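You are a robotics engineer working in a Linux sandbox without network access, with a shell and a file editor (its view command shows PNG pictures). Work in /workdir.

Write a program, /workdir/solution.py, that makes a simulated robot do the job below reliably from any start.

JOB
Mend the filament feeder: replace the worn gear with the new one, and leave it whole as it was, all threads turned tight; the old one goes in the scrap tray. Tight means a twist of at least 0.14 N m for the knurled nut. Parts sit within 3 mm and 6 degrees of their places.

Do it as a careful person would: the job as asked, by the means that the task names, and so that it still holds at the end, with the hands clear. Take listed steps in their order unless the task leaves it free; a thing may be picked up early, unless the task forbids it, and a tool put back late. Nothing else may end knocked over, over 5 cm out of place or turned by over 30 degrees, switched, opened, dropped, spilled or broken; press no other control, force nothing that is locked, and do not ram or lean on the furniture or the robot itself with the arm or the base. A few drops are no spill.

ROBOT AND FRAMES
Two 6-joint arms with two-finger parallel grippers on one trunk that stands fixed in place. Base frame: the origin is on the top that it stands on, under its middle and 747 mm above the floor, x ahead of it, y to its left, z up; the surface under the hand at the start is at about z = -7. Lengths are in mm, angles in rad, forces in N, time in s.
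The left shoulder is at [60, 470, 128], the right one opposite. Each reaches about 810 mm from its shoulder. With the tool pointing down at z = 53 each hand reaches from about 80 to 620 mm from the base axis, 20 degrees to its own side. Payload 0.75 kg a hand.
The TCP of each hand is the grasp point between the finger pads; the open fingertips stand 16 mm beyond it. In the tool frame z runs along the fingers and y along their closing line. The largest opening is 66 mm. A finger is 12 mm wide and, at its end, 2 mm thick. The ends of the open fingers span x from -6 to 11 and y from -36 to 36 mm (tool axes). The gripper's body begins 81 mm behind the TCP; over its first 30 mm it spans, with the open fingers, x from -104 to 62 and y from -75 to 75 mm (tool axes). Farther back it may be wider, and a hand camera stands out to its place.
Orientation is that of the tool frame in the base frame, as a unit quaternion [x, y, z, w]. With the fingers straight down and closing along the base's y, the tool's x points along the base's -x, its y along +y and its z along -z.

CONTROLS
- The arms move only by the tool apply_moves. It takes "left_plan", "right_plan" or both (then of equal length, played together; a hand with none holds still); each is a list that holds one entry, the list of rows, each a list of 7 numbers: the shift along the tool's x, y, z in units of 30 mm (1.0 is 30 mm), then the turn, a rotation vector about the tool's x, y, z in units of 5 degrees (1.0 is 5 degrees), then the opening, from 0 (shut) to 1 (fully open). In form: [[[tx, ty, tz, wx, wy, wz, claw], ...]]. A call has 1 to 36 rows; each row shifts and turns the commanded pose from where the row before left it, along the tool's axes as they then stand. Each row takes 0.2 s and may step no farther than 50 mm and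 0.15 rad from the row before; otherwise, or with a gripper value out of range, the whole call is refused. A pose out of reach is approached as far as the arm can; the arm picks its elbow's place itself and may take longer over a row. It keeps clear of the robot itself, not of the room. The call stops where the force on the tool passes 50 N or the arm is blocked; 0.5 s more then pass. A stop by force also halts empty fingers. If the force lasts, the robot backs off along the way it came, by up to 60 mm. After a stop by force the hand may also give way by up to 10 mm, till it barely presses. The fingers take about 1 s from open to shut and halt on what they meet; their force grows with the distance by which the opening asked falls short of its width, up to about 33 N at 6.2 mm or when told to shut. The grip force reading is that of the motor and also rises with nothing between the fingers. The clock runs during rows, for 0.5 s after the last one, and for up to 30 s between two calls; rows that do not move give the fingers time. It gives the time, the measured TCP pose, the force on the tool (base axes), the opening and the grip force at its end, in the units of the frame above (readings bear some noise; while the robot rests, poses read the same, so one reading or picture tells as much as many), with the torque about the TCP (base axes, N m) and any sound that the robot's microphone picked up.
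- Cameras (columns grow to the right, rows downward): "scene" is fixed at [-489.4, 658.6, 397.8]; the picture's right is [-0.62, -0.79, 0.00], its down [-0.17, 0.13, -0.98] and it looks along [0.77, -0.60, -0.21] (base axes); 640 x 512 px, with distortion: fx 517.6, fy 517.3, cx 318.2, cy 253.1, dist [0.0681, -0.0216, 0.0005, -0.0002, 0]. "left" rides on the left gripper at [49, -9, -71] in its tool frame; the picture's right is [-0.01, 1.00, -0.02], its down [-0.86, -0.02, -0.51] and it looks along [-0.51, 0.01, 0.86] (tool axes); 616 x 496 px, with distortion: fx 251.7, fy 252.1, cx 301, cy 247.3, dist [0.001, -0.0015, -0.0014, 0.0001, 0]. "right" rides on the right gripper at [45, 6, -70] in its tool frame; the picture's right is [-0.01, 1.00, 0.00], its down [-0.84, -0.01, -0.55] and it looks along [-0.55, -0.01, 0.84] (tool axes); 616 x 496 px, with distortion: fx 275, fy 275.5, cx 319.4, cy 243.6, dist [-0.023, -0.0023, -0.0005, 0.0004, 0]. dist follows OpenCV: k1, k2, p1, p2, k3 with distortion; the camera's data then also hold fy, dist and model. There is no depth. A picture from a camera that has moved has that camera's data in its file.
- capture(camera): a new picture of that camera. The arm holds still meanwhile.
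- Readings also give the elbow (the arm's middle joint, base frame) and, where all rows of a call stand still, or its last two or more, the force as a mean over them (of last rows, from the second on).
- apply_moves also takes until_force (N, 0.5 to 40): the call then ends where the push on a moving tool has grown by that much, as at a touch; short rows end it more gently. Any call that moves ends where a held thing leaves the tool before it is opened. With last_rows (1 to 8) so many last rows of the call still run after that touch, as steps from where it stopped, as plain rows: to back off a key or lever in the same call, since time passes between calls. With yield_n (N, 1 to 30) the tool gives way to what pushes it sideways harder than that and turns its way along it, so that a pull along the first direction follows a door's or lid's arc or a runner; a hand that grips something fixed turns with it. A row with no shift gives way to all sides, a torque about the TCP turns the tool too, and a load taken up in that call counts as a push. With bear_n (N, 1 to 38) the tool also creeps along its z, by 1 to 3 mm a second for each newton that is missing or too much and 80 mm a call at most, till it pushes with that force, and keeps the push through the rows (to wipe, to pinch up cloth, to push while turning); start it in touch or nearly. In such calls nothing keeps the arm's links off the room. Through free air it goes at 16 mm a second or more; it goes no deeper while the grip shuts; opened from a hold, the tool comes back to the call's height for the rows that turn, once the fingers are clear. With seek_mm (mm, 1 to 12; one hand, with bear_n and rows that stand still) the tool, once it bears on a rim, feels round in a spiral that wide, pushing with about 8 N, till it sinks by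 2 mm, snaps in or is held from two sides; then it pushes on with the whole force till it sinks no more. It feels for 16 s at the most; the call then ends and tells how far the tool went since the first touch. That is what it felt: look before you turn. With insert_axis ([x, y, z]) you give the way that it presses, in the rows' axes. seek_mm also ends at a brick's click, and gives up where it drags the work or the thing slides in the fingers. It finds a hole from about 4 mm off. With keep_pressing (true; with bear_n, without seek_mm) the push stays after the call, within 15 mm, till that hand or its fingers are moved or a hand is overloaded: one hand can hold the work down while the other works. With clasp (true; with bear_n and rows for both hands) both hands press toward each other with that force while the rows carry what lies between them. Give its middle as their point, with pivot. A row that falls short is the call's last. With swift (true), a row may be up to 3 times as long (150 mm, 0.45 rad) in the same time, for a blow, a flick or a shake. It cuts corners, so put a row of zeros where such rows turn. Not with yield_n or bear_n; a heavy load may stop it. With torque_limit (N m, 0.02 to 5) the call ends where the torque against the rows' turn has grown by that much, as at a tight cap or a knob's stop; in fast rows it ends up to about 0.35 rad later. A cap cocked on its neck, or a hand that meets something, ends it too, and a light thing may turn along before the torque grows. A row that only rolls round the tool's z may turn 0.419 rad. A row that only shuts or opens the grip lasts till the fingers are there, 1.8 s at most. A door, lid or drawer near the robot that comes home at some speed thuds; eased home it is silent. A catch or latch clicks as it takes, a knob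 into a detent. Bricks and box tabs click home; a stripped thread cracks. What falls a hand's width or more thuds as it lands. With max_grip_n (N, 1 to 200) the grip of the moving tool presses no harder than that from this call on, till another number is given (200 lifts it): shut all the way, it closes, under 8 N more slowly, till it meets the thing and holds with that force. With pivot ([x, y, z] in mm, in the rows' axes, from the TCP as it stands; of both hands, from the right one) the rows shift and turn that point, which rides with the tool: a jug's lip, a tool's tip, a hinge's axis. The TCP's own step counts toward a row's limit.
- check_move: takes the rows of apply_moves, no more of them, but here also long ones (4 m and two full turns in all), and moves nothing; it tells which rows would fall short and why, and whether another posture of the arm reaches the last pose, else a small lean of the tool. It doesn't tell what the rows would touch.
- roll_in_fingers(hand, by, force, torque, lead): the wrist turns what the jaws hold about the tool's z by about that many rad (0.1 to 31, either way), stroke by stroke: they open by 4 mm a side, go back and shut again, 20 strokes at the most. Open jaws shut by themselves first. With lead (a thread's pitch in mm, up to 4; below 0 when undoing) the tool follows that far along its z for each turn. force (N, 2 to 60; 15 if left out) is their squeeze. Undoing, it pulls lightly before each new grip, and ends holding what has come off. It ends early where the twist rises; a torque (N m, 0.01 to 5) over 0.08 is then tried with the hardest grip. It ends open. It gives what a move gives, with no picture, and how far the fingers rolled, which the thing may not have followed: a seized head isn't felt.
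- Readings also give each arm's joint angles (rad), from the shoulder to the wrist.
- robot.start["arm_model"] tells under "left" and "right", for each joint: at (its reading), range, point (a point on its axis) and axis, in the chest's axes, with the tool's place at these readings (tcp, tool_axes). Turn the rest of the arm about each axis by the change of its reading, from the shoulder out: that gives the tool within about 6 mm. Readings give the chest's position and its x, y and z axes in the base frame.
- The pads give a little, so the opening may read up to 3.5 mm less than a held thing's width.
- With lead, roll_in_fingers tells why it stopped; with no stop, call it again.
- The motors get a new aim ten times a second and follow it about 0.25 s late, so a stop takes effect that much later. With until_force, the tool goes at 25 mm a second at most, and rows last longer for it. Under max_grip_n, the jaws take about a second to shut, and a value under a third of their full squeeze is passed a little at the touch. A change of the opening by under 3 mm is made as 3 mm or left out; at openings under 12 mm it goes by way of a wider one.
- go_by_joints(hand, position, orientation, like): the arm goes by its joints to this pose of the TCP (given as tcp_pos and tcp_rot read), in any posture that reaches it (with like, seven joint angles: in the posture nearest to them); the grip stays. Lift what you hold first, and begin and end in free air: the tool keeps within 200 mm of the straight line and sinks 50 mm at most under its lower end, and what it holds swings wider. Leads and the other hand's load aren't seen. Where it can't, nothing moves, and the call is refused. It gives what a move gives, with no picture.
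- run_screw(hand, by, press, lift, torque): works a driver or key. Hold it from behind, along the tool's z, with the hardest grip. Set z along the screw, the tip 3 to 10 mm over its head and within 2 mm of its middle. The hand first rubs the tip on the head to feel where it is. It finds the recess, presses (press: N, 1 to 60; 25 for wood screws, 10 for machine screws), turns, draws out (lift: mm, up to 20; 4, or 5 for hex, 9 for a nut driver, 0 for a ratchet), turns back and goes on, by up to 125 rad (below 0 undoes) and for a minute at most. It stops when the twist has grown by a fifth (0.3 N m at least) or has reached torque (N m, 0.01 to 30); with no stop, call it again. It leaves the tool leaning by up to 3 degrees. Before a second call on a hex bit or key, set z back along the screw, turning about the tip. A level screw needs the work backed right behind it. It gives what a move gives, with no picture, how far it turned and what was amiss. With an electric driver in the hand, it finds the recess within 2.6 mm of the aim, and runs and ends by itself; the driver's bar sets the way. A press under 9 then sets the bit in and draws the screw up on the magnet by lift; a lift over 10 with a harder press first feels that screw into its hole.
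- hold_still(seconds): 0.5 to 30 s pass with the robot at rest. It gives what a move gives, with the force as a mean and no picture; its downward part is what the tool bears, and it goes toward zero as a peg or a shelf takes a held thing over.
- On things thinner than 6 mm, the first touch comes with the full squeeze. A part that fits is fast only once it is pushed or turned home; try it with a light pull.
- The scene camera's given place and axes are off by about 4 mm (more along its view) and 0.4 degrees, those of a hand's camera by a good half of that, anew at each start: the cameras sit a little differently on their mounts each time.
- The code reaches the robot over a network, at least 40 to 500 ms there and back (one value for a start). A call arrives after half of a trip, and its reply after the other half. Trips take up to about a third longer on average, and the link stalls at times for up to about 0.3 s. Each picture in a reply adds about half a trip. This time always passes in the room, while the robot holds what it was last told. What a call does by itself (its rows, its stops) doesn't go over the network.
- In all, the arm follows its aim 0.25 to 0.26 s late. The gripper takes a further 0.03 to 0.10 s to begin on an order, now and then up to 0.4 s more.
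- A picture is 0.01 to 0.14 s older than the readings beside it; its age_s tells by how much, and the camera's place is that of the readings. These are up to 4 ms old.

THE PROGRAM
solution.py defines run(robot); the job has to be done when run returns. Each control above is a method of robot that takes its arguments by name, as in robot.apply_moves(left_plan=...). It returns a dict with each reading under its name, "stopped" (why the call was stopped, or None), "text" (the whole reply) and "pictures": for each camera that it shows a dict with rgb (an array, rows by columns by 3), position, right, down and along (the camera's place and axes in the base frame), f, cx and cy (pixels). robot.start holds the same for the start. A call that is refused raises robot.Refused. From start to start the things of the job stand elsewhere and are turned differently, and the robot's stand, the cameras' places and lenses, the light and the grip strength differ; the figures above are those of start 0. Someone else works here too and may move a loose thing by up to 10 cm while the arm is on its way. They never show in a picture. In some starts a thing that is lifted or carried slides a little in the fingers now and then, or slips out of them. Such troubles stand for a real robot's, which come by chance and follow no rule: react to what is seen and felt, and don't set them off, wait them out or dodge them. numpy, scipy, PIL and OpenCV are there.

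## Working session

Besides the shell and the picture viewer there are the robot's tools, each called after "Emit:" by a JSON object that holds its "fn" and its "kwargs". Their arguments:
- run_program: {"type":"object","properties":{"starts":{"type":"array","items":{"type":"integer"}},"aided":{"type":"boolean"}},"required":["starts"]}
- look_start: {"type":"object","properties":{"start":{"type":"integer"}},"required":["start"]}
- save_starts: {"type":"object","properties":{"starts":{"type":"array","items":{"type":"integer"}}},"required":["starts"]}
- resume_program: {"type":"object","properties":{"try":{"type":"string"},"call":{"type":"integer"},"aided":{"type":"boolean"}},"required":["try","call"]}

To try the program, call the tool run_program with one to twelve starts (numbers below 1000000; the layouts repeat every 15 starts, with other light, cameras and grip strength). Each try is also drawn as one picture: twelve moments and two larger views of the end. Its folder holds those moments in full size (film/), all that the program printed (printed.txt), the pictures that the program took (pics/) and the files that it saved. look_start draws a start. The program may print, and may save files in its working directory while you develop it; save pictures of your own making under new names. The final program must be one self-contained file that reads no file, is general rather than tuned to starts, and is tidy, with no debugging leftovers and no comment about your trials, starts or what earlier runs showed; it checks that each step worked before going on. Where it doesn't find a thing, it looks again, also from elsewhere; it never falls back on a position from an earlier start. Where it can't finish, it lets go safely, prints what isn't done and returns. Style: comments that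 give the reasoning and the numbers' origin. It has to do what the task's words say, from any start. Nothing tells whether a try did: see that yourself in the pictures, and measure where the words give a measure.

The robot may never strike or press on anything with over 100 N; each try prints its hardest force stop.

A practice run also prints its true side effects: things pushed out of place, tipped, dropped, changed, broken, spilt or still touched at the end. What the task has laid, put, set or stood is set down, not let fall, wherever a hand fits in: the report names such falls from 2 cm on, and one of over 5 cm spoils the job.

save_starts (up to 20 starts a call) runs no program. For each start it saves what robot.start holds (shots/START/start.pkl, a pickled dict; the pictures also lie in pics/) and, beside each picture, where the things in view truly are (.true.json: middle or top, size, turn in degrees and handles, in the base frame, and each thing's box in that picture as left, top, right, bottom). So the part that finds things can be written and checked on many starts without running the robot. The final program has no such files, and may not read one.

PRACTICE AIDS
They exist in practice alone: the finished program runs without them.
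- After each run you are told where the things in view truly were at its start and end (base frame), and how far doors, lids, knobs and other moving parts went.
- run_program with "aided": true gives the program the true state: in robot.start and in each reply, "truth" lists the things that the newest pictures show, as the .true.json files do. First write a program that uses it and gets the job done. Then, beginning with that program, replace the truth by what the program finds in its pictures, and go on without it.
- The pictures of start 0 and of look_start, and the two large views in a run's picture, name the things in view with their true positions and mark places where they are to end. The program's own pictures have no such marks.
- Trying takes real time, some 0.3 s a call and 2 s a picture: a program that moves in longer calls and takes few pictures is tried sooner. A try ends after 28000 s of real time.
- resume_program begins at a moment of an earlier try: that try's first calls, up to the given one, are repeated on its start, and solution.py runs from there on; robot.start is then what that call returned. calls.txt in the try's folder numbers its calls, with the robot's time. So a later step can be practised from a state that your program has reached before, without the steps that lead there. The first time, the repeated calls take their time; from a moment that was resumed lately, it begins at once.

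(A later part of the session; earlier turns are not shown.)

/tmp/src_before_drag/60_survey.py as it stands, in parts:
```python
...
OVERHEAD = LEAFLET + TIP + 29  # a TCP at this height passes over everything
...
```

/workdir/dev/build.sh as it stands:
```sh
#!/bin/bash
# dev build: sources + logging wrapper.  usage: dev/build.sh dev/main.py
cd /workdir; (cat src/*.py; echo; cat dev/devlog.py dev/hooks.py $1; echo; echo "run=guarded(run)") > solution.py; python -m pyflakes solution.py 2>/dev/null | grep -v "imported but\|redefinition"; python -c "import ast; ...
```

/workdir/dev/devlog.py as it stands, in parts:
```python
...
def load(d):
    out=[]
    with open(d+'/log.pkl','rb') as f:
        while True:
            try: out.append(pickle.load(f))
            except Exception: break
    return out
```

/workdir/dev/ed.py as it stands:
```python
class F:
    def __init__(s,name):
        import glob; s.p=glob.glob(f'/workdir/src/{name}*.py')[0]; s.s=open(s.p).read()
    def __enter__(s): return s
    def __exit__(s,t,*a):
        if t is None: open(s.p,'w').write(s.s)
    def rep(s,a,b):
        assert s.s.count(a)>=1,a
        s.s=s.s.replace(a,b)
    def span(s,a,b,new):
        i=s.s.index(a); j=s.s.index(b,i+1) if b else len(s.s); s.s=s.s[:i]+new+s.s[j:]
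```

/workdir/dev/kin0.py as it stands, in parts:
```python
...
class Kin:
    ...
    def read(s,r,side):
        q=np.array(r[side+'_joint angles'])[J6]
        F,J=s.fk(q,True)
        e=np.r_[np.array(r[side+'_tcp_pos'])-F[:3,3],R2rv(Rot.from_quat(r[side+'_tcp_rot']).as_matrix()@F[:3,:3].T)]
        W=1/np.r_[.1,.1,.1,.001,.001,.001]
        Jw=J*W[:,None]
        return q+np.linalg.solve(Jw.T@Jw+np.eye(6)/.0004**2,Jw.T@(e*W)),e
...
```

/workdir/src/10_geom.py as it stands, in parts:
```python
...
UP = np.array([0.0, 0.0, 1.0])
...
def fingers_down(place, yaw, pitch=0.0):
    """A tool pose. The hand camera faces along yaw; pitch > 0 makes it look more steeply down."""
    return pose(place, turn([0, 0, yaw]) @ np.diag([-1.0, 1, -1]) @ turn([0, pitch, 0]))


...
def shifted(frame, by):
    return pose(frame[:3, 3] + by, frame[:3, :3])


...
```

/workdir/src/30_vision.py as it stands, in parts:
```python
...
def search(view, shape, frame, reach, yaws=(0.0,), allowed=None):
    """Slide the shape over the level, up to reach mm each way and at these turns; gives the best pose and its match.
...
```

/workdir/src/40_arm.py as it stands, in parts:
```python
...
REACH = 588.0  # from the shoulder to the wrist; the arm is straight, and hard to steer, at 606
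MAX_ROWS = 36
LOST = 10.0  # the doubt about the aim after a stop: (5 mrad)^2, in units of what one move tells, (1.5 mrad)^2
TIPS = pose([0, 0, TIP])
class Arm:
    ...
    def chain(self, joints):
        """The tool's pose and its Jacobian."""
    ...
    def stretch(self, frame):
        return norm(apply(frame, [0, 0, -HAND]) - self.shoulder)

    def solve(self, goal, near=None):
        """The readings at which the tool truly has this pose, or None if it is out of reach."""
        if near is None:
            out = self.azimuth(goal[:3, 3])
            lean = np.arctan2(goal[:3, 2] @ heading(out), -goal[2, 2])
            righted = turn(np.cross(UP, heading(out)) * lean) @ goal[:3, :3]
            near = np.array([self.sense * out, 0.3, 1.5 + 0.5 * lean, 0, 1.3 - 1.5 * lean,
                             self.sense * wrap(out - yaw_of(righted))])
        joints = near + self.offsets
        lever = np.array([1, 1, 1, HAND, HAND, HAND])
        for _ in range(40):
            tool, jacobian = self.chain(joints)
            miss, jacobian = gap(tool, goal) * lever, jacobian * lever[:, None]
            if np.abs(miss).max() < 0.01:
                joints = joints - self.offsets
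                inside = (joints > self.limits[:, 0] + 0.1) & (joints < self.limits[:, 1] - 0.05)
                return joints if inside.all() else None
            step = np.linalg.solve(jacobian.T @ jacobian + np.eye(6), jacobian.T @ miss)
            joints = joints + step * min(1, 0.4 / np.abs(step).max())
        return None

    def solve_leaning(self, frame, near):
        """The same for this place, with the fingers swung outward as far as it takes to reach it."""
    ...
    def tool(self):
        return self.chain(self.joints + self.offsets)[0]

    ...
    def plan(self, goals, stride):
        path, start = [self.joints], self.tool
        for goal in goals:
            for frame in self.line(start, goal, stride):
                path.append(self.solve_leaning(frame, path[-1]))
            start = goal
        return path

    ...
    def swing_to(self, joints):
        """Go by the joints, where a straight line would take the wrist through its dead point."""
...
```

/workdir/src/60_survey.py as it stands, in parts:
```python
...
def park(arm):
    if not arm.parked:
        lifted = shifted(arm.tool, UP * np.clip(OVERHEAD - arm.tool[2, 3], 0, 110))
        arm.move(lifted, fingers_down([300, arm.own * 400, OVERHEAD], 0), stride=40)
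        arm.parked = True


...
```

Emit:
{"fn": "run_program", "kwargs": {"starts": [174,55,56,58,65,68], "aided": true}}

```text
start 174: the program ran to its end; ended at 1574 s after 716 calls; force stops 0; side effects: none; picture: runs/041_start174/film.png
truly, at the start (base frame, mm): feeder body middle [317.0, -67.0, 38.0], turned -50.0 degrees; new gear middle [192.0, 120.0, 4.0], turned -16.0 degrees; feeder cover middle [317.0, -67.0, 69.0], turned -50.0 degrees; knurled nut middle [292.0, -39.0, 80.0], turned 171.0 degrees; knurled nut middle [341.0, -95.0, 79.0], turned 54.0 degrees; feed knob middle [318.0, -69.0, 82.0], turned -50.0 degrees; scrap tray top [228.0, -288.0, -6.0], turned -70.0 degrees; parts tray middle [235.0, 132.0, -5.0], turned -94.0 degrees; scrap tray middle [228.0, -288.0, 0.0], turned -70.0 degrees; leaflet middle [545.0, -114.0, 123.0], turned -84.0 degrees; toy crab middle [334.0, -534.0, 2.0], turned -29.0 degrees; clicker case middle [244.0, -558.0, 0.0], turned -46.0 degrees
truly, at the end (base frame, mm): feeder body middle [322.0, -69.0, 38.0], turned -51.0 degrees; idler bearing middle [311.0, -55.0, 49.0], turned -51.0 degrees; new gear middle [323.0, -70.0, 53.0], turned 15.0 degrees; feeder cover middle [322.0, -70.0, 68.0], turned -50.0 degrees; knurled nut middle [298.0, -40.0, 79.0], turned -102.0 degrees; knurled nut middle [346.0, -98.0, 79.0], turned 80.0 degrees; feed knob middle [323.0, -71.0, 82.0], turned -51.0 degrees; worn gear middle [227.0, -290.0, 4.0], turned -129.0 degrees; scrap tray top [228.0, -288.0, -6.0], turned -70.0 degrees; scrap tray middle [228.0, -288.0, 0.0], turned -70.0 degrees; toy crab middle [334.0, -534.0, 2.0], turned -29.0 degrees; clicker case middle [244.0, -558.0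, 0.0], turned -46.0 degrees; parts tray middle [235.0, 131.0, -5.0], turned -94.0 degrees; leaflet middle [545.0, -114.0, 123.0], turned -84.0 degrees

start 55: the program ran to its end; ended at 1263 s after 709 calls; force stops 0; side effects: none; picture: runs/041_start55/film.png
truly, at the start (base frame, mm): feeder body middle [120.0, -50.0, 42.0], turned -81.0 degrees; idler bearing middle [117.0, -32.0, 54.0], turned -81.0 degrees; new gear middle [263.0, 63.0, 8.0], turned 166.0 degrees; feeder cover middle [120.0, -50.0, 74.0], turned -81.0 degrees; knurled nut middle [114.0, -13.0, 84.0], turned 130.0 degrees; knurled nut middle [126.0, -87.0, 84.0], turned -81.0 degrees; feed knob middle [120.0, -52.0, 87.0], turned -81.0 degrees; worn gear middle [120.0, -52.0, 58.0], turned -81.0 degrees; scrap tray top [194.0, -273.0, -2.0], turned -124.0 degrees; parts tray middle [296.0, 121.0, -1.0], turned -78.0 degrees; leaflet middle [531.0, 25.0, 127.0], turned -89.0 degrees; scrap tray middle [194.0, -273.0, 4.0], turned -124.0 degrees; toy crab middle [391.0, -562.0, 6.0], turned 48.0 degrees; clicker case middle [204.0, -576.0, 5.0], turned 39.0 degrees
truly, at the end (base frame, mm): feeder body middle [120.0, -52.0, 42.0], turned -76.0 degrees; idler bearing middle [115.0, -35.0, 54.0], turned -76.0 degrees; new gear middle [120.0, -54.0, 58.0], turned 151.0 degrees; feeder cover middle [119.0, -53.0, 73.0], turned -76.0 degrees; knurled nut middle [110.0, -16.0, 84.0], turned 85.0 degrees; knurled nut middle [129.0, -89.0, 84.0], turned -167.0 degrees; feed knob middle [120.0, -54.0, 87.0], turned -76.0 degrees; worn gear middle [193.0, -275.0, 8.0], turned -124.0 degrees; scrap tray top [194.0, -273.0, -2.0], turned -124.0 degrees; scrap tray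 middle [194.0, -273.0, 4.0], turned -124.0 degrees; toy crab middle [391.0, -562.0, 6.0], turned 48.0 degrees; clicker case middle [204.0, -576.0, 5.0], turned 39.0 degrees; parts tray middle [297.0, 121.0, -1.0], turned -78.0 degrees

start 56: the program ran to its end; ended at 1 s after 1 calls; force stops 0; side effects: none; picture: runs/041_start56/film.png
truly, at the start (base frame, mm): feeder body middle [125.0, 65.0, 40.0], turned -83.0 degrees; idler bearing middle [123.0, 83.0, 52.0], turned -83.0 degrees; new gear middle [200.0, 232.0, 7.0], turned 151.0 degrees; feeder cover middle [125.0, 65.0, 71.0], turned -83.0 degrees; knurled nut middle [121.0, 102.0, 82.0], turned -83.0 degrees; knurled nut middle [130.0, 28.0, 82.0], turned 119.0 degrees; feed knob middle [126.0, 63.0, 85.0], turned -83.0 degrees; worn gear middle [126.0, 63.0, 56.0], turned -83.0 degrees; scrap tray top [265.0, -130.0, -3.0], turned -75.0 degrees; leaflet middle [555.0, -18.0, 125.0], turned -89.0 degrees; scrap tray middle [265.0, -130.0, 3.0], turned -75.0 degrees; parts tray middle [259.0, 266.0, -2.0], turned -95.0 degrees; toy crab middle [457.0, -389.0, 4.0], turned -22.0 degrees; clicker case middle [190.0, -378.0, 4.0], turned -17.0 degrees
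truly, at the end (base frame, mm): feeder body middle [125.0, 65.0, 40.0], turned -83.0 degrees; idler bearing middle [123.0, 83.0, 52.0], turned -83.0 degrees; new gear middle [200.0, 232.0, 7.0], turned 151.0 degrees; feeder cover middle [125.0, 65.0, 71.0], turned -83.0 degrees; knurled nut middle [121.0, 102.0, 82.0], turned -83.0 degrees; knurled nut middle [130.0, 28.0, 82.0], turned 119.0 degrees; feed knob middle [126.0, 63.0, 85.0], turned -83.0 degrees; worn gear middle [126.0, 63.0, 56.0], turned -83.0 degrees; scrap tray top [265.0, -130.0, -3.0], turned -75.0 degrees; leaflet middle [555.0, -18.0, 125.0], turned -89.0 degrees; scrap tray middle [265.0, -130.0, 3.0], turned -75.0 degrees; parts tray middle [259.0, 266.0, -2.0], turned -95.0 degrees; toy crab middle [457.0, -389.0, 4.0], turned -22.0 degrees; clicker case middle [190.0, -378.0, 4.0], turned -17.0 degrees
Stopped: the right arm can't reach [352. -29. 250.]. Not done: find the feeder, the trays and the new gear; pull the knob off; undo the first nut; undo the second nut; lift the cover off; put the worn gear in the scrap tray; fit the new gear; put the cover back; screw the first nut on tight; screw the second nut on tight; straighten the feeder; press the knob back on; check the work.

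start 58: the program ran to its end; ended at 1400 s after 758 calls; force stops 0; side effects: none; picture: runs/041_start58/film.png
truly, at the start (base frame, mm): feeder body middle [145.0, -88.0, 43.0], turned 73.0 degrees; idler bearing middle [140.0, -106.0, 54.0], turned 73.0 degrees; new gear middle [13.0, -190.0, 10.0], turned 46.0 degrees; feeder cover middle [145.0, -88.0, 74.0], turned 73.0 degrees; knurled nut middle [134.0, -124.0, 84.0], turned 73.0 degrees; knurled nut middle [156.0, -53.0, 84.0], turned 73.0 degrees; feed knob middle [146.0, -86.0, 88.0], turned 73.0 degrees; worn gear middle [146.0, -86.0, 58.0], turned 73.0 degrees; scrap tray top [236.0, 91.0, 0.0], turned 17.0 degrees; toy crab middle [297.0, 447.0, 8.0], turned 172.0 degrees; clicker case middle [413.0, 305.0, 7.0], turned 151.0 degrees
truly, at the end (base frame, mm): feeder body middle [143.0, -90.0, 43.0], turned 67.0 degrees; idler bearing middle [136.0, -106.0, 54.0], turned 67.0 degrees; new gear middle [144.0, -88.0, 58.0], turned 7.0 degrees; feeder cover middle [143.0, -90.0, 74.0], turned 67.0 degrees; knurled nut middle [129.0, -124.0, 84.0], turned -146.0 degrees; knurled nut middle [158.0, -56.0, 84.0], turned -150.0 degrees; feed knob middle [144.0, -88.0, 88.0], turned 67.0 degrees; worn gear middle [238.0, 89.0, 10.0], turned 50.0 degrees; scrap tray top [236.0, 91.0, 0.0], turned 17.0 degrees; toy crab middle [297.0, 447.0, 8.0], turned 172.0 degrees; clicker case middle [413.0, 305.0, 7.0], turned 151.0 degrees; scrap tray middle [236.0, 91.0, 6.0], turned 17.0 degrees

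start 65: the program ran to its end; ended at 1518 s after 754 calls; force stops 0; side effects: none; picture: runs/041_start65/film.png
truly, at the start (base frame, mm): feeder body middle [124.0, -91.0, 46.0], turned 64.0 degrees; idler bearing middle [116.0, -107.0, 58.0], turned 64.0 degrees; new gear middle [11.0, -158.0, 12.0], turned 90.0 degrees; feeder cover middle [124.0, -91.0, 77.0], turned 64.0 degrees; knurled nut middle [107.0, -124.0, 88.0], turned 173.0 degrees; knurled nut middle [140.0, -57.0, 87.0], turned 64.0 degrees; feed knob middle [125.0, -89.0, 91.0], turned 64.0 degrees; worn gear middle [125.0, -89.0, 61.0], turned 64.0 degrees; scrap tray top [231.0, 27.0, 3.0], turned 49.0 degrees; toy crab middle [326.0, 383.0, 11.0], turned 172.0 degrees; clicker case middle [417.0, 273.0, 9.0], turned 109.0 degrees
truly, at the end (base frame, mm): feeder body middle [125.0, -94.0, 46.0], turned 71.0 degrees; idler bearing middle [118.0, -111.0, 58.0], turned 71.0 degrees; new gear middle [125.0, -92.0, 61.0], turned 115.0 degrees; feeder cover middle [125.0, -94.0, 77.0], turned 71.0 degrees; knurled nut middle [112.0, -129.0, 87.0], turned -174.0 degrees; knurled nut middle [137.0, -58.0, 87.0], turned -37.0 degrees; feed knob middle [125.0, -92.0, 91.0], turned 71.0 degrees; worn gear middle [230.0, 25.0, 12.0], turned 64.0 degrees; scrap tray top [231.0, 27.0, 3.0], turned 49.0 degrees; toy crab middle [326.0, 383.0, 11.0], turned 172.0 degrees; clicker case middle [417.0, 273.0, 9.0], turned 109.0 degrees

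start 68: the program ran to its end; ended at 1274 s after 689 calls; force stops 0; side effects: none; picture: runs/041_start68/film.png
truly, at the start (base frame, mm): feeder body middle [134.0, -70.0, 38.0], turned 10.0 degrees; idler bearing middle [117.0, -73.0, 49.0], turned 10.0 degrees; new gear middle [-3.0, -173.0, 5.0], turned -91.0 degrees; feeder cover middle [134.0, -70.0, 68.0], turned 10.0 degrees; knurled nut middle [98.0, -76.0, 78.0], turned 10.0 degrees; knurled nut middle [170.0, -64.0, 79.0], turned 108.0 degrees; feed knob middle [136.0, -70.0, 81.0], turned 10.0 degrees; worn gear middle [136.0, -70.0, 53.0], turned 10.0 degrees; toy crab middle [390.0, 381.0, 3.0], turned 80.0 degrees; clicker case middle [485.0, 311.0, 2.0], turned 128.0 degrees
truly, at the end (base frame, mm): feeder body middle [136.0, -72.0, 38.0], turned 2.0 degrees; idler bearing middle [119.0, -73.0, 49.0], turned 2.0 degrees; new gear middle [138.0, -72.0, 53.0], turned -45.0 degrees; feeder cover middle [136.0, -72.0, 68.0], turned 2.0 degrees; knurled nut middle [100.0, -73.0, 78.0], turned 102.0 degrees; knurled nut middle [173.0, -71.0, 78.0], turned 0.0 degrees; feed knob middle [138.0, -72.0, 81.0], turned 3.0 degrees; worn gear middle [249.0, 7.0, 4.0], turned -107.0 degrees; scrap tray top [252.0, 13.0, -5.0], turned 28.0 degrees; toy crab middle [390.0, 381.0, 3.0], turned 80.0 degrees; clicker case middle [485.0, 311.0, 2.0], turned 128.0 degrees
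```

```bash
cd /workdir && cat runs/041_start56/out.txt; grep -E "STRAIGHT|tighten|DRAG|CAME|Trouble:|Error|hold MISSED|SLIP|thud" runs/041*/out.txt | cut -c1-200; for d in runs/041*; do echo $d $(grep -c stroke $d/out.txt); done; cat dev/devlog.py | head -50
```

```text
1 TROUBLE Traceback (most recent call last):
  File "solution.py", line 1421, in survey
    self.arms = survey(self.arms, self.bench)
                ~~~~~~^^^^^^^^^^^^^^^^^^^^^^^
  File "solution.py", line 1168, in survey
    park(arm)
    ~~~~^^^^^
  File "solution.py", line 1157, in park
    arm.move(lifted, fingers_down([300, arm.own * 400, OVERHEAD], 0), stride=40)
    ~~~~~~~~^^^^^^^^^^^^^^^^^^^^^^^^^^^^^^^^^^^^^^^^^^^^^^^^^^^^^^^^^^^^^^^^^^^^
  File "solution.py", line 616, in move
    path = self.plan(goals, stride)
  File "solution.py", line 578, in plan
    path.append(self.solve_leaning(frame, path[-1]))
                ~~~~~~~~~~~~~~~~~~^^^^^^^^^^^^^^^^^
  File "solution.py", line 532, in solve_leaning
    raise Trouble(f"the {self.side} arm can't reach {np.round(frame[:3, 3])}")
<run_path>.Trouble: the right arm can't reach [352. -29. 250.]

During handling of the above exception, another exception occurred:

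Traceback (most recent call last):
  File "solution.py", line 1991, in run
    steps[0][1]()
    ~~~~~~~~~~~^^
  File "solution.py", line 1423, in survey
    self.arms = survey(self.arms, self.bench)
                ~~~~~~^^^^^^^^^^^^^^^^^^^^^^^
  File "solution.py", line 1168, in survey
    park(arm)
    ~~~~^^^^^
  File "solution.py", line 1157, in park
    arm.move(lifted, fingers_down([300, arm.own * 400, OVERHEAD], 0), stride=40)
    ~~~~~~~~^^^^^^^^^^^^^^^^^^^^^^^^^^^^^^^^^^^^^^^^^^^^^^^^^^^^^^^^^^^^^^^^^^^^
  File "solution.py", line 616, in move
    path = self.plan(goals, stride)
  File "solution.py", line 578, in plan
    path.append(self.solve_leaning(frame, path[-1]))
                ~~~~~~~~~~~~~~~~~~^^^^^^^^^^^^^^^^^
  File "solution.py", line 532, in solve_leaning
    raise Trouble(f"the {self.side} arm can't reach {np.round(frame[:3, 3])}")
<run_path>.Trouble: the right arm can't reach [352. -29. 250.]

runs/041_start174/out.txt:466   tighten -0.0 0.2 -2.26 [ 0.1   0.1   0.04 -0.1   0.11  0.14  0.18  0.11  0.22  0.16  0.22]
runs/041_start174/out.txt:632   tighten -0.0 0.21 -2.45 [0.17 0.16 0.22 0.2  0.18 0.22 0.24]
runs/041_start174/out.txt:652 STRAIGHTENED [ 0.8  1.7 -3. ]
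runs/041_start174/out.txt:656 STRAIGHT -72.33 -71.34 [326.28 -70.9  -10.41]
runs/041_start174/out.txt:669 STRAIGHTENED [ 1.7  0.9 -5.2]
runs/041_start174/out.txt:673 STRAIGHT -49.42 -50.39 [328.55 -70.36 -11.73]
runs/041_start55/out.txt:509   tighten 0.02 0.26 -1.65 [0.06 0.09 0.13 0.2  0.17 0.17 0.23 0.26 0.26 0.27]
runs/041_start55/out.txt:625   tighten 0.01 0.27 -1.62 [0.05 0.1  0.17 0.12 0.18 0.16 0.26 0.24 0.28 0.17 0.31 0.32]
runs/041_start55/out.txt:643 STRAIGHTENED [ 0.2  0.9 -4.3]
runs/041_start55/out.txt:647 STRAIGHT -57.25 -61.98 [124.35 -53.1   -8.24]
runs/041_start55/out.txt:660 STRAIGHTENED [-0.6 -0.8 -4.7]
runs/041_start55/out.txt:664 STRAIGHT -80.16 -74.93 [122.55 -53.38  -8.32]
runs/041_start56/out.txt:<run_path>.Trouble: the right arm can't reach [352. -29. 250.]
runs/041_start56/out.txt:<run_path>.Trouble: the right arm can't reach [352. -29. 250.]
runs/041_start58/out.txt:553   tighten 0.04 0.27 -2.06 [0.06 0.09 0.08 0.13 0.14 0.19 0.16 0.22 0.21 0.24 0.25 0.24 0.32]
runs/041_start58/out.txt:682   tighten 0.03 0.28 -2.08 [ 0.05  0.08 -0.04 -0.02  0.06  0.06  0.15  0.1   0.1   0.22  0.15  0.21  0.27  0.24  0.32]
runs/041_start58/out.txt:699 STRAIGHTENED [ 0.3  0.3 -4. ]
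runs/041_start58/out.txt:703 STRAIGHT 49.66 55.67 [141.99 -87.27  -5.39]
runs/041_start58/out.txt:716 STRAIGHTENED [-0.3 -0.2 -3.9]
runs/041_start58/out.txt:720 STRAIGHT 72.58 66.61 [143.14 -87.18  -5.87]
runs/041_start65/out.txt:567   tighten 0.03 0.29 -2.1 [0.12 0.21 0.2  0.26 0.23 0.21 0.3  0.35]
runs/041_start65/out.txt:675   tighten 0.02 0.28 -2.11 [0.13 0.11 0.1  0.16 0.2  0.24 0.24 0.26 0.33]
runs/041_start65/out.txt:691 STRAIGHTENED [ 0.5  1.5 -4.1]
runs/041_start65/out.txt:695 STRAIGHT 86.11 77.76 [121.94 -97.37  -3.32]
runs/041_start65/out.txt:709 STRAIGHTENED [ 1.   0.4 -3.7]
runs/041_start65/out.txt:713 STRAIGHT 63.19 69.93 [120.98 -96.15  -3.19]
runs/041_start68/out.txt:496   tighten 0.01 0.27 -2.38 [0.16 0.12 0.22 0.27 0.27 0.28]
runs/041_start68/out.txt:609   tighten 0.01 0.27 -2.44 [0.12 0.19 0.16 0.21 0.23 0.32 0.25]
runs/041_start68/out.txt:626 STRAIGHTENED [ 0.   0.4 -4.8]
runs/041_start68/out.txt:630 STRAIGHT -13.16 -7.29 [135.33 -71.25 -12.88]
runs/041_start68/out.txt:643 STRAIGHTENED [ 0.5 -0.2 -4.8]
runs/041_start68/out.txt:647 STRAIGHT 9.76 2.01 [136.66 -70.63 -12.55]
runs/041_start174 12
runs/041_start55 12
runs/041_start56 0
runs/041_start58 18
runs/041_start65 14
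runs/041_start68 16
"""development-only wrapper that records every call"""
import pickle, time, numpy as np
np.set_printoptions(precision=2, suppress=True, linewidth=220)
class Logged:
    def __init__(s, robot):
        s._r=robot; s.start=robot.start; s.Refused=robot.Refused; s.n=0; s.tag=''
        s._f=open('log.pkl','wb'); s._dump('start',{},robot.start)
    def _dump(s,name,kw,r):
        pickle.dump(dict(n=s.n,name=name,kw=kw,r=r,tag=s.tag),s._f); s._f.flush()
    def note(s,/,**kw): s._dump('note',kw,None)
    def __getattr__(s,name):
        f=getattr(s._r,name)
        def g(**kw):
            r=f(**kw); s.n+=1; s._dump(name,kw,r); return r
        return g
def load(d):
    out=[]
    with open(d+'/log.pkl','rb') as f:
        while True:
            try: out.append(pickle.load(f))
            except Exception: break
    return out
```

Emit:
{"fn": "save_starts", "kwargs": {"starts": [56]}}

```text
shots/56: start.pkl, pics/000_scene.true.json, pics/000_right.true.json, pics/000_left.true.json
```

```bash
cd /workdir && cat dev/lib.py | head -30; cat > /tmp/s1.py <<'EOF'
import pickle,glob,re,numpy as np
np.set_printoptions(precision=2, suppress=True, linewidth=220)
S={}
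for d in sorted(glob.glob('/workdir/runs/*_start*')):
    n=int(re.search(r'start(\d+)',d).group(1))
    if n in S: continue
    try: e=pickle.load(open(d+'/log.pkl','rb'))
    except Exception: continue
    r=e['r']
    if r['time']>0.5: continue
    for p in r['pictures'].values(): p['rgb']=None
    S[n]=r
for d in glob.glob('/workdir/shots/*'):
    n=int(d.split('/')[-1])
    if n not in S:
        r=pickle.load(open(d+'/start.pkl','rb'))
        for p in r['pictures'].values(): p['rgb']=None
        S[n]=r
pickle.dump(S,open('/tmp/starts.pkl','wb'))
print(len(S))
r=S[56]
for s in('left','right'):
    print(r[s+'_tcp_pos'],r[s+'_tcp_rot'],r[s+'_joint angles']); print(r['arm_model'][s]['range'])
for s in('left','right'):
    P=np.array([np.r_[r[s+'_tcp_pos'],r[s+'_joint angles']] for r in S.values()])
    print(s); print(np.percentile(P,[0,2,10,50,90,98,100],axis=0))
for n in sorted(S):
    if n%15==11: print(n,S[n]['left_tcp_pos'],S[n]['right_tcp_pos'],S[n]['right_joint angles'])
EOF
python /tmp/s1.py
```

```text
import glob as _g, sys, pickle, json, time
for _f in sorted(_g.glob('/workdir/src/*.py')): exec(compile(open(_f).read(),_f,'exec'))
sys.path.insert(0,'/workdir/dev')
from devlog import *
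exec(open('/workdir/dev/viz.py').read())
exec(open('/workdir/dev/hooks.py').read())
class Replayer:
    """a robot that gives the logged replies again"""
    class Refused(Exception): pass
    def __init__(s,run,upto=10**9):
        s.L=[]
        with open(f'/workdir/runs/{run}/log.pkl','rb') as f:
            while True:
                try: e=pickle.load(f)
                except Exception: break
                if e['name']!='note': s.L.append(e)
                if e['n']>=upto: break
        s.start=s.L[0]['r']; s.n=0
    def __getattr__(s,name):
        def g(**kw):
            s.n+=1; assert s.L[s.n]['name']==name,(s.n,name); return s.L[s.n]['r']
        return g
133
[318.4, 384.0, 310.4] [0.001, 1.0, 0.003, -0.006] [0.321, -0.246, 0.0, 1.557, -0.002, 1.843, 0.319]
[[-3.05433, 3.05433], [-1.81514, 1.22173], [0.0, 0.0], [0.03491, 3.10669], [-3.05433, 3.05433], [-1.8326, 2.19911], [-3.05433, 3.05433]]
[352.2, -28.7, 220.4] [-0.002, 1.0, -0.004, -0.002] [0.986, 0.878, 0.0, 0.185, 0.0, 2.087, 0.983]
[[-3.05433, 3.05433], [-1.81514, 1.22173], [0.0, 0.0], [0.03491, 3.10669], [-3.05433, 3.05433], [-1.8326, 2.19911], [-3.05433, 3.05433]]
left
[[259.2   -8.4  202.6   -0.    -0.38   0.     0.25  -0.     1.49  -0.  ]
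 [268.52  -2.28 202.7   -0.    -0.3    0.     0.3   -0.     1.49  -0.  ]
 [287.02  24.8  203.1   -0.    -0.18   0.     0.65  -0.     1.49  -0.  ]
 [345.2  307.4  250.8    0.63  -0.05   0.     1.41   0.     1.75   0.62]
 [395.98 470.5  317.24   1.1    0.63   0.     1.73   0.     1.94   1.09]
 [396.74 471.24 335.84   1.12   0.82   0.     1.74   0.     2.03   1.11]
 [437.7  471.3  352.3    1.13   0.84   0.     1.77   0.     2.06   1.12]]
right
[[ 249.4  -501.2   202.6    -0.12   -0.45    0.      0.18   -0.      1.49   -0.12]
 [ 262.68 -474.4   203.     -0.02   -0.42    0.      0.25   -0.      1.49   -0.02]
 [ 287.12 -469.08  205.32    0.     -0.29    0.      0.52   -0.      1.5    -0.  ]
 [ 322.1  -278.7   243.3     0.65   -0.02    0.      1.41    0.      1.76    0.65]
 [ 395.1   -20.52  327.5     1.1     0.7     0.      1.73    0.      1.97    1.1 ]
 [ 401.89   -0.23  339.99    1.12    0.84    0.      1.81    0.      2.07    1.11]
 [ 409.4     6.3   346.1     1.12    0.88    0.      1.85    0.01    2.15    1.12]]
11 [284.9, 340.7, 331.4] [288.4, -9.0, 219.0] [1.11, 0.67, 0.0, 0.586, 0.002, 1.902, 1.107]
26 [315.2, 275.5, 332.8] [288.9, -2.5, 218.8] [1.115, 0.721, 0.0, 0.496, 0.0, 1.944, 1.112]
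41 [283.2, 343.0, 289.8] [288.2, -20.2, 218.8] [1.101, 0.595, 0.0, 0.721, 0.002, 1.843, 1.098]
56 [318.4, 384.0, 310.4] [352.2, -28.7, 220.4] [0.986, 0.878, 0.0, 0.185, 0.0, 2.087, 0.983]
101 [373.0, 350.2, 271.8] [351.6, -34.5, 219.1] [0.981, 0.766, 0.0, 0.408, 0.0, 1.984, 0.977]
116 [380.6, 465.1, 312.6] [288.7, -7.4, 219.0] [1.112, 0.681, 0.0, 0.567, 0.0, 1.911, 1.108]
146 [313.0, 278.2, 313.4] [395.4, -470.8, 203.1] [-0.002, -0.066, 0.0, 1.731, -0.002, 1.491, -0.003]
176 [343.4, 404.5, 290.2] [351.9, -30.3, 219.0] [0.984, 0.845, 0.0, 0.257, 0.0, 2.058, 0.981]
191 [268.2, 231.4, 332.0] [288.9, 6.3, 218.6] [1.122, 0.836, 0.0, 0.276, 0.0, 2.046, 1.119]
```

```bash
cd /workdir && cat > /tmp/s2.py <<'EOF'
exec(open('/workdir/dev/lib.py').read())
S=pickle.load(open('/tmp/starts.pkl','rb'))
class R: pass
r=R(); r.start=S[56]
a=Arm(r,'right')
for e in np.arange(0.03,0.8,0.05):
    j=a.joints.copy(); j[2]=e; print(round(e,2),round(a.stretch(a.chain(j)[0]),1),end='; ')
print()
print(sorted((round(s[k+'_joint angles'][3],2),n,k) for n,s in S.items() for k in('left','right'))[:24])
EOF
OMP_NUM_THREADS=1 python /tmp/s2.py; ls runs | grep -E "start(176|191)$"
```

```text
0.03 603.8; 0.08 604.9; 0.13 605.6; 0.18 605.9; 0.23 605.8; 0.28 605.4; 0.33 604.6; 0.38 603.4; 0.43 601.8; 0.48 599.9; 0.53 597.5; 0.58 594.8; 0.63 591.7; 0.68 588.3; 0.73 584.5; 0.78 580.3; 
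[(0.18, 56, 'right'), (0.22, 196, 'right'), (0.25, 13, 'left'), (0.25, 106, 'right'), (0.26, 176, 'right'), (0.26, 179, 'right'), (0.28, 115, 'left'), (0.28, 191, 'right'), (0.29, 158, 'left'), (0.3, 40, 'left'), (0.34, 22, 'right'), (0.36, 144, 'left'), (0.41, 37, 'right'), (0.41, 101, 'right'), (0.42, 180, 'left'), (0.42, 187, 'right'), (0.46, 52, 'right'), (0.46, 190, 'left'), (0.47, 160, 'left'), (0.47, 188, 'left'), (0.49, 12, 'left'), (0.5, 26, 'right'), (0.5, 55, 'left'), (0.52, 7, 'right')]
038_start176
039_start191
```

```bash
cd /workdir && cat > /tmp/e9.py <<'EOF'
exec(open('/workdir/dev/ed.py').read())
with F('40') as f:
    f.rep('''        joints = near + self.offsets
        lever''','''        joints = near + self.offsets
        joints[2] = max(joints[2], BENT)
        lever''')
    f.rep('''MAX_ROWS = 36
''','''BENT = 0.35  # the elbow is straight at 0.2; from this angle on, it is clear which way it bends
MAX_ROWS = 36
''')
with F('60') as f:
    f.rep('''    if not arm.parked:
        lifted''','''    if arm.joints[2] < BENT:  # rows can't tell a straight elbow which way to go
        with contextlib.suppress(arm.robot.Refused):
            arm.swing_to(arm.solve_leaning(arm.tool, arm.joints))
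    if not arm.parked:
        lifted''')
EOF
python /tmp/e9.py; cat > /tmp/s3.py <<'EOF'
exec(open('/workdir/dev/lib.py').read())
S=pickle.load(open('/tmp/starts.pkl','rb'))
class R: pass
rng=np.random.default_rng(0); bad=0; N=0; worst=0
for n,s in S.items():
  for k in('left','right'):
    r=R(); r.start=s; a=Arm(r,k); j0=a.joints.copy()
    for t in range(3):
        j=j0.copy()
        if t:
            d=rng.normal(0,0.12,2); j[1]+=d[0]; e=max(j[2]+d[1],0.04); j[4]=min(j[4]-d[0]-(e-j[2]),2.199); j[2]=e
        a.joints=j; N+=1
        try:
            if a.joints[2]<BENT:
                q=a.solve_leaning(a.tool,a.joints)
                if t==0: print(n,k,a.joints,q)
                a.joints=q
            lifted = shifted(a.tool, UP * np.clip(OVERHEAD - a.tool[2, 3], 0, 110))
            p=np.array(a.plan([lifted, fingers_down([300, a.own * 400, OVERHEAD], 0)],40)); worst=max(worst,np.abs(np.diff(p,axis=0)).max())
        except Trouble as e: bad+=1; print(n,k,t,j,e)
print(N,bad,worst)
EOF
OMP_NUM_THREADS=1 timeout 560 python /tmp/s3.py; dev/build.sh
```

```text
22 right [1.1  0.71 0.34 0.   2.1  1.09] [1.1  0.52 0.69 0.   1.84 1.09]
13 left [1.12 0.84 0.25 0.   2.07 1.12] [1.12 0.6  0.71 0.   1.74 1.12]
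106 right [1.12 0.85 0.25 0.   2.06 1.12] [1.12 0.62 0.68 0.   1.76 1.12]
115 left [0.99 0.83 0.28 0.   2.05 0.98] [0.99 0.61 0.69 0.   1.76 0.98]
158 left [1.13 0.83 0.29 0.   2.03 1.12] [1.13 0.62 0.69 0.   1.74 1.12]
176 right [0.98 0.84 0.26 0.   2.06 0.98] [0.98 0.62 0.68 0.   1.76 0.98]
179 right [1.12 0.83 0.26 0.   2.06 1.11] [1.12 0.61 0.69 0.   1.76 1.11]
191 right [1.12 0.84 0.28 0.   2.05 1.12] [1.12 0.62 0.69 0.   1.75 1.12]
196 right [1.1  0.79 0.22 0.   2.15 1.1 ] [1.1  0.54 0.7  0.   1.81 1.1 ]
56 right [ 0.99  0.88  0.18 -0.    2.09  0.98] [ 0.99  0.6   0.71 -0.    1.73  0.98]
40 left [ 1.12  0.82  0.31 -0.    2.04  1.12] [ 1.12  0.61  0.69 -0.    1.76  1.12]
798 0 0.34498185754173594
```

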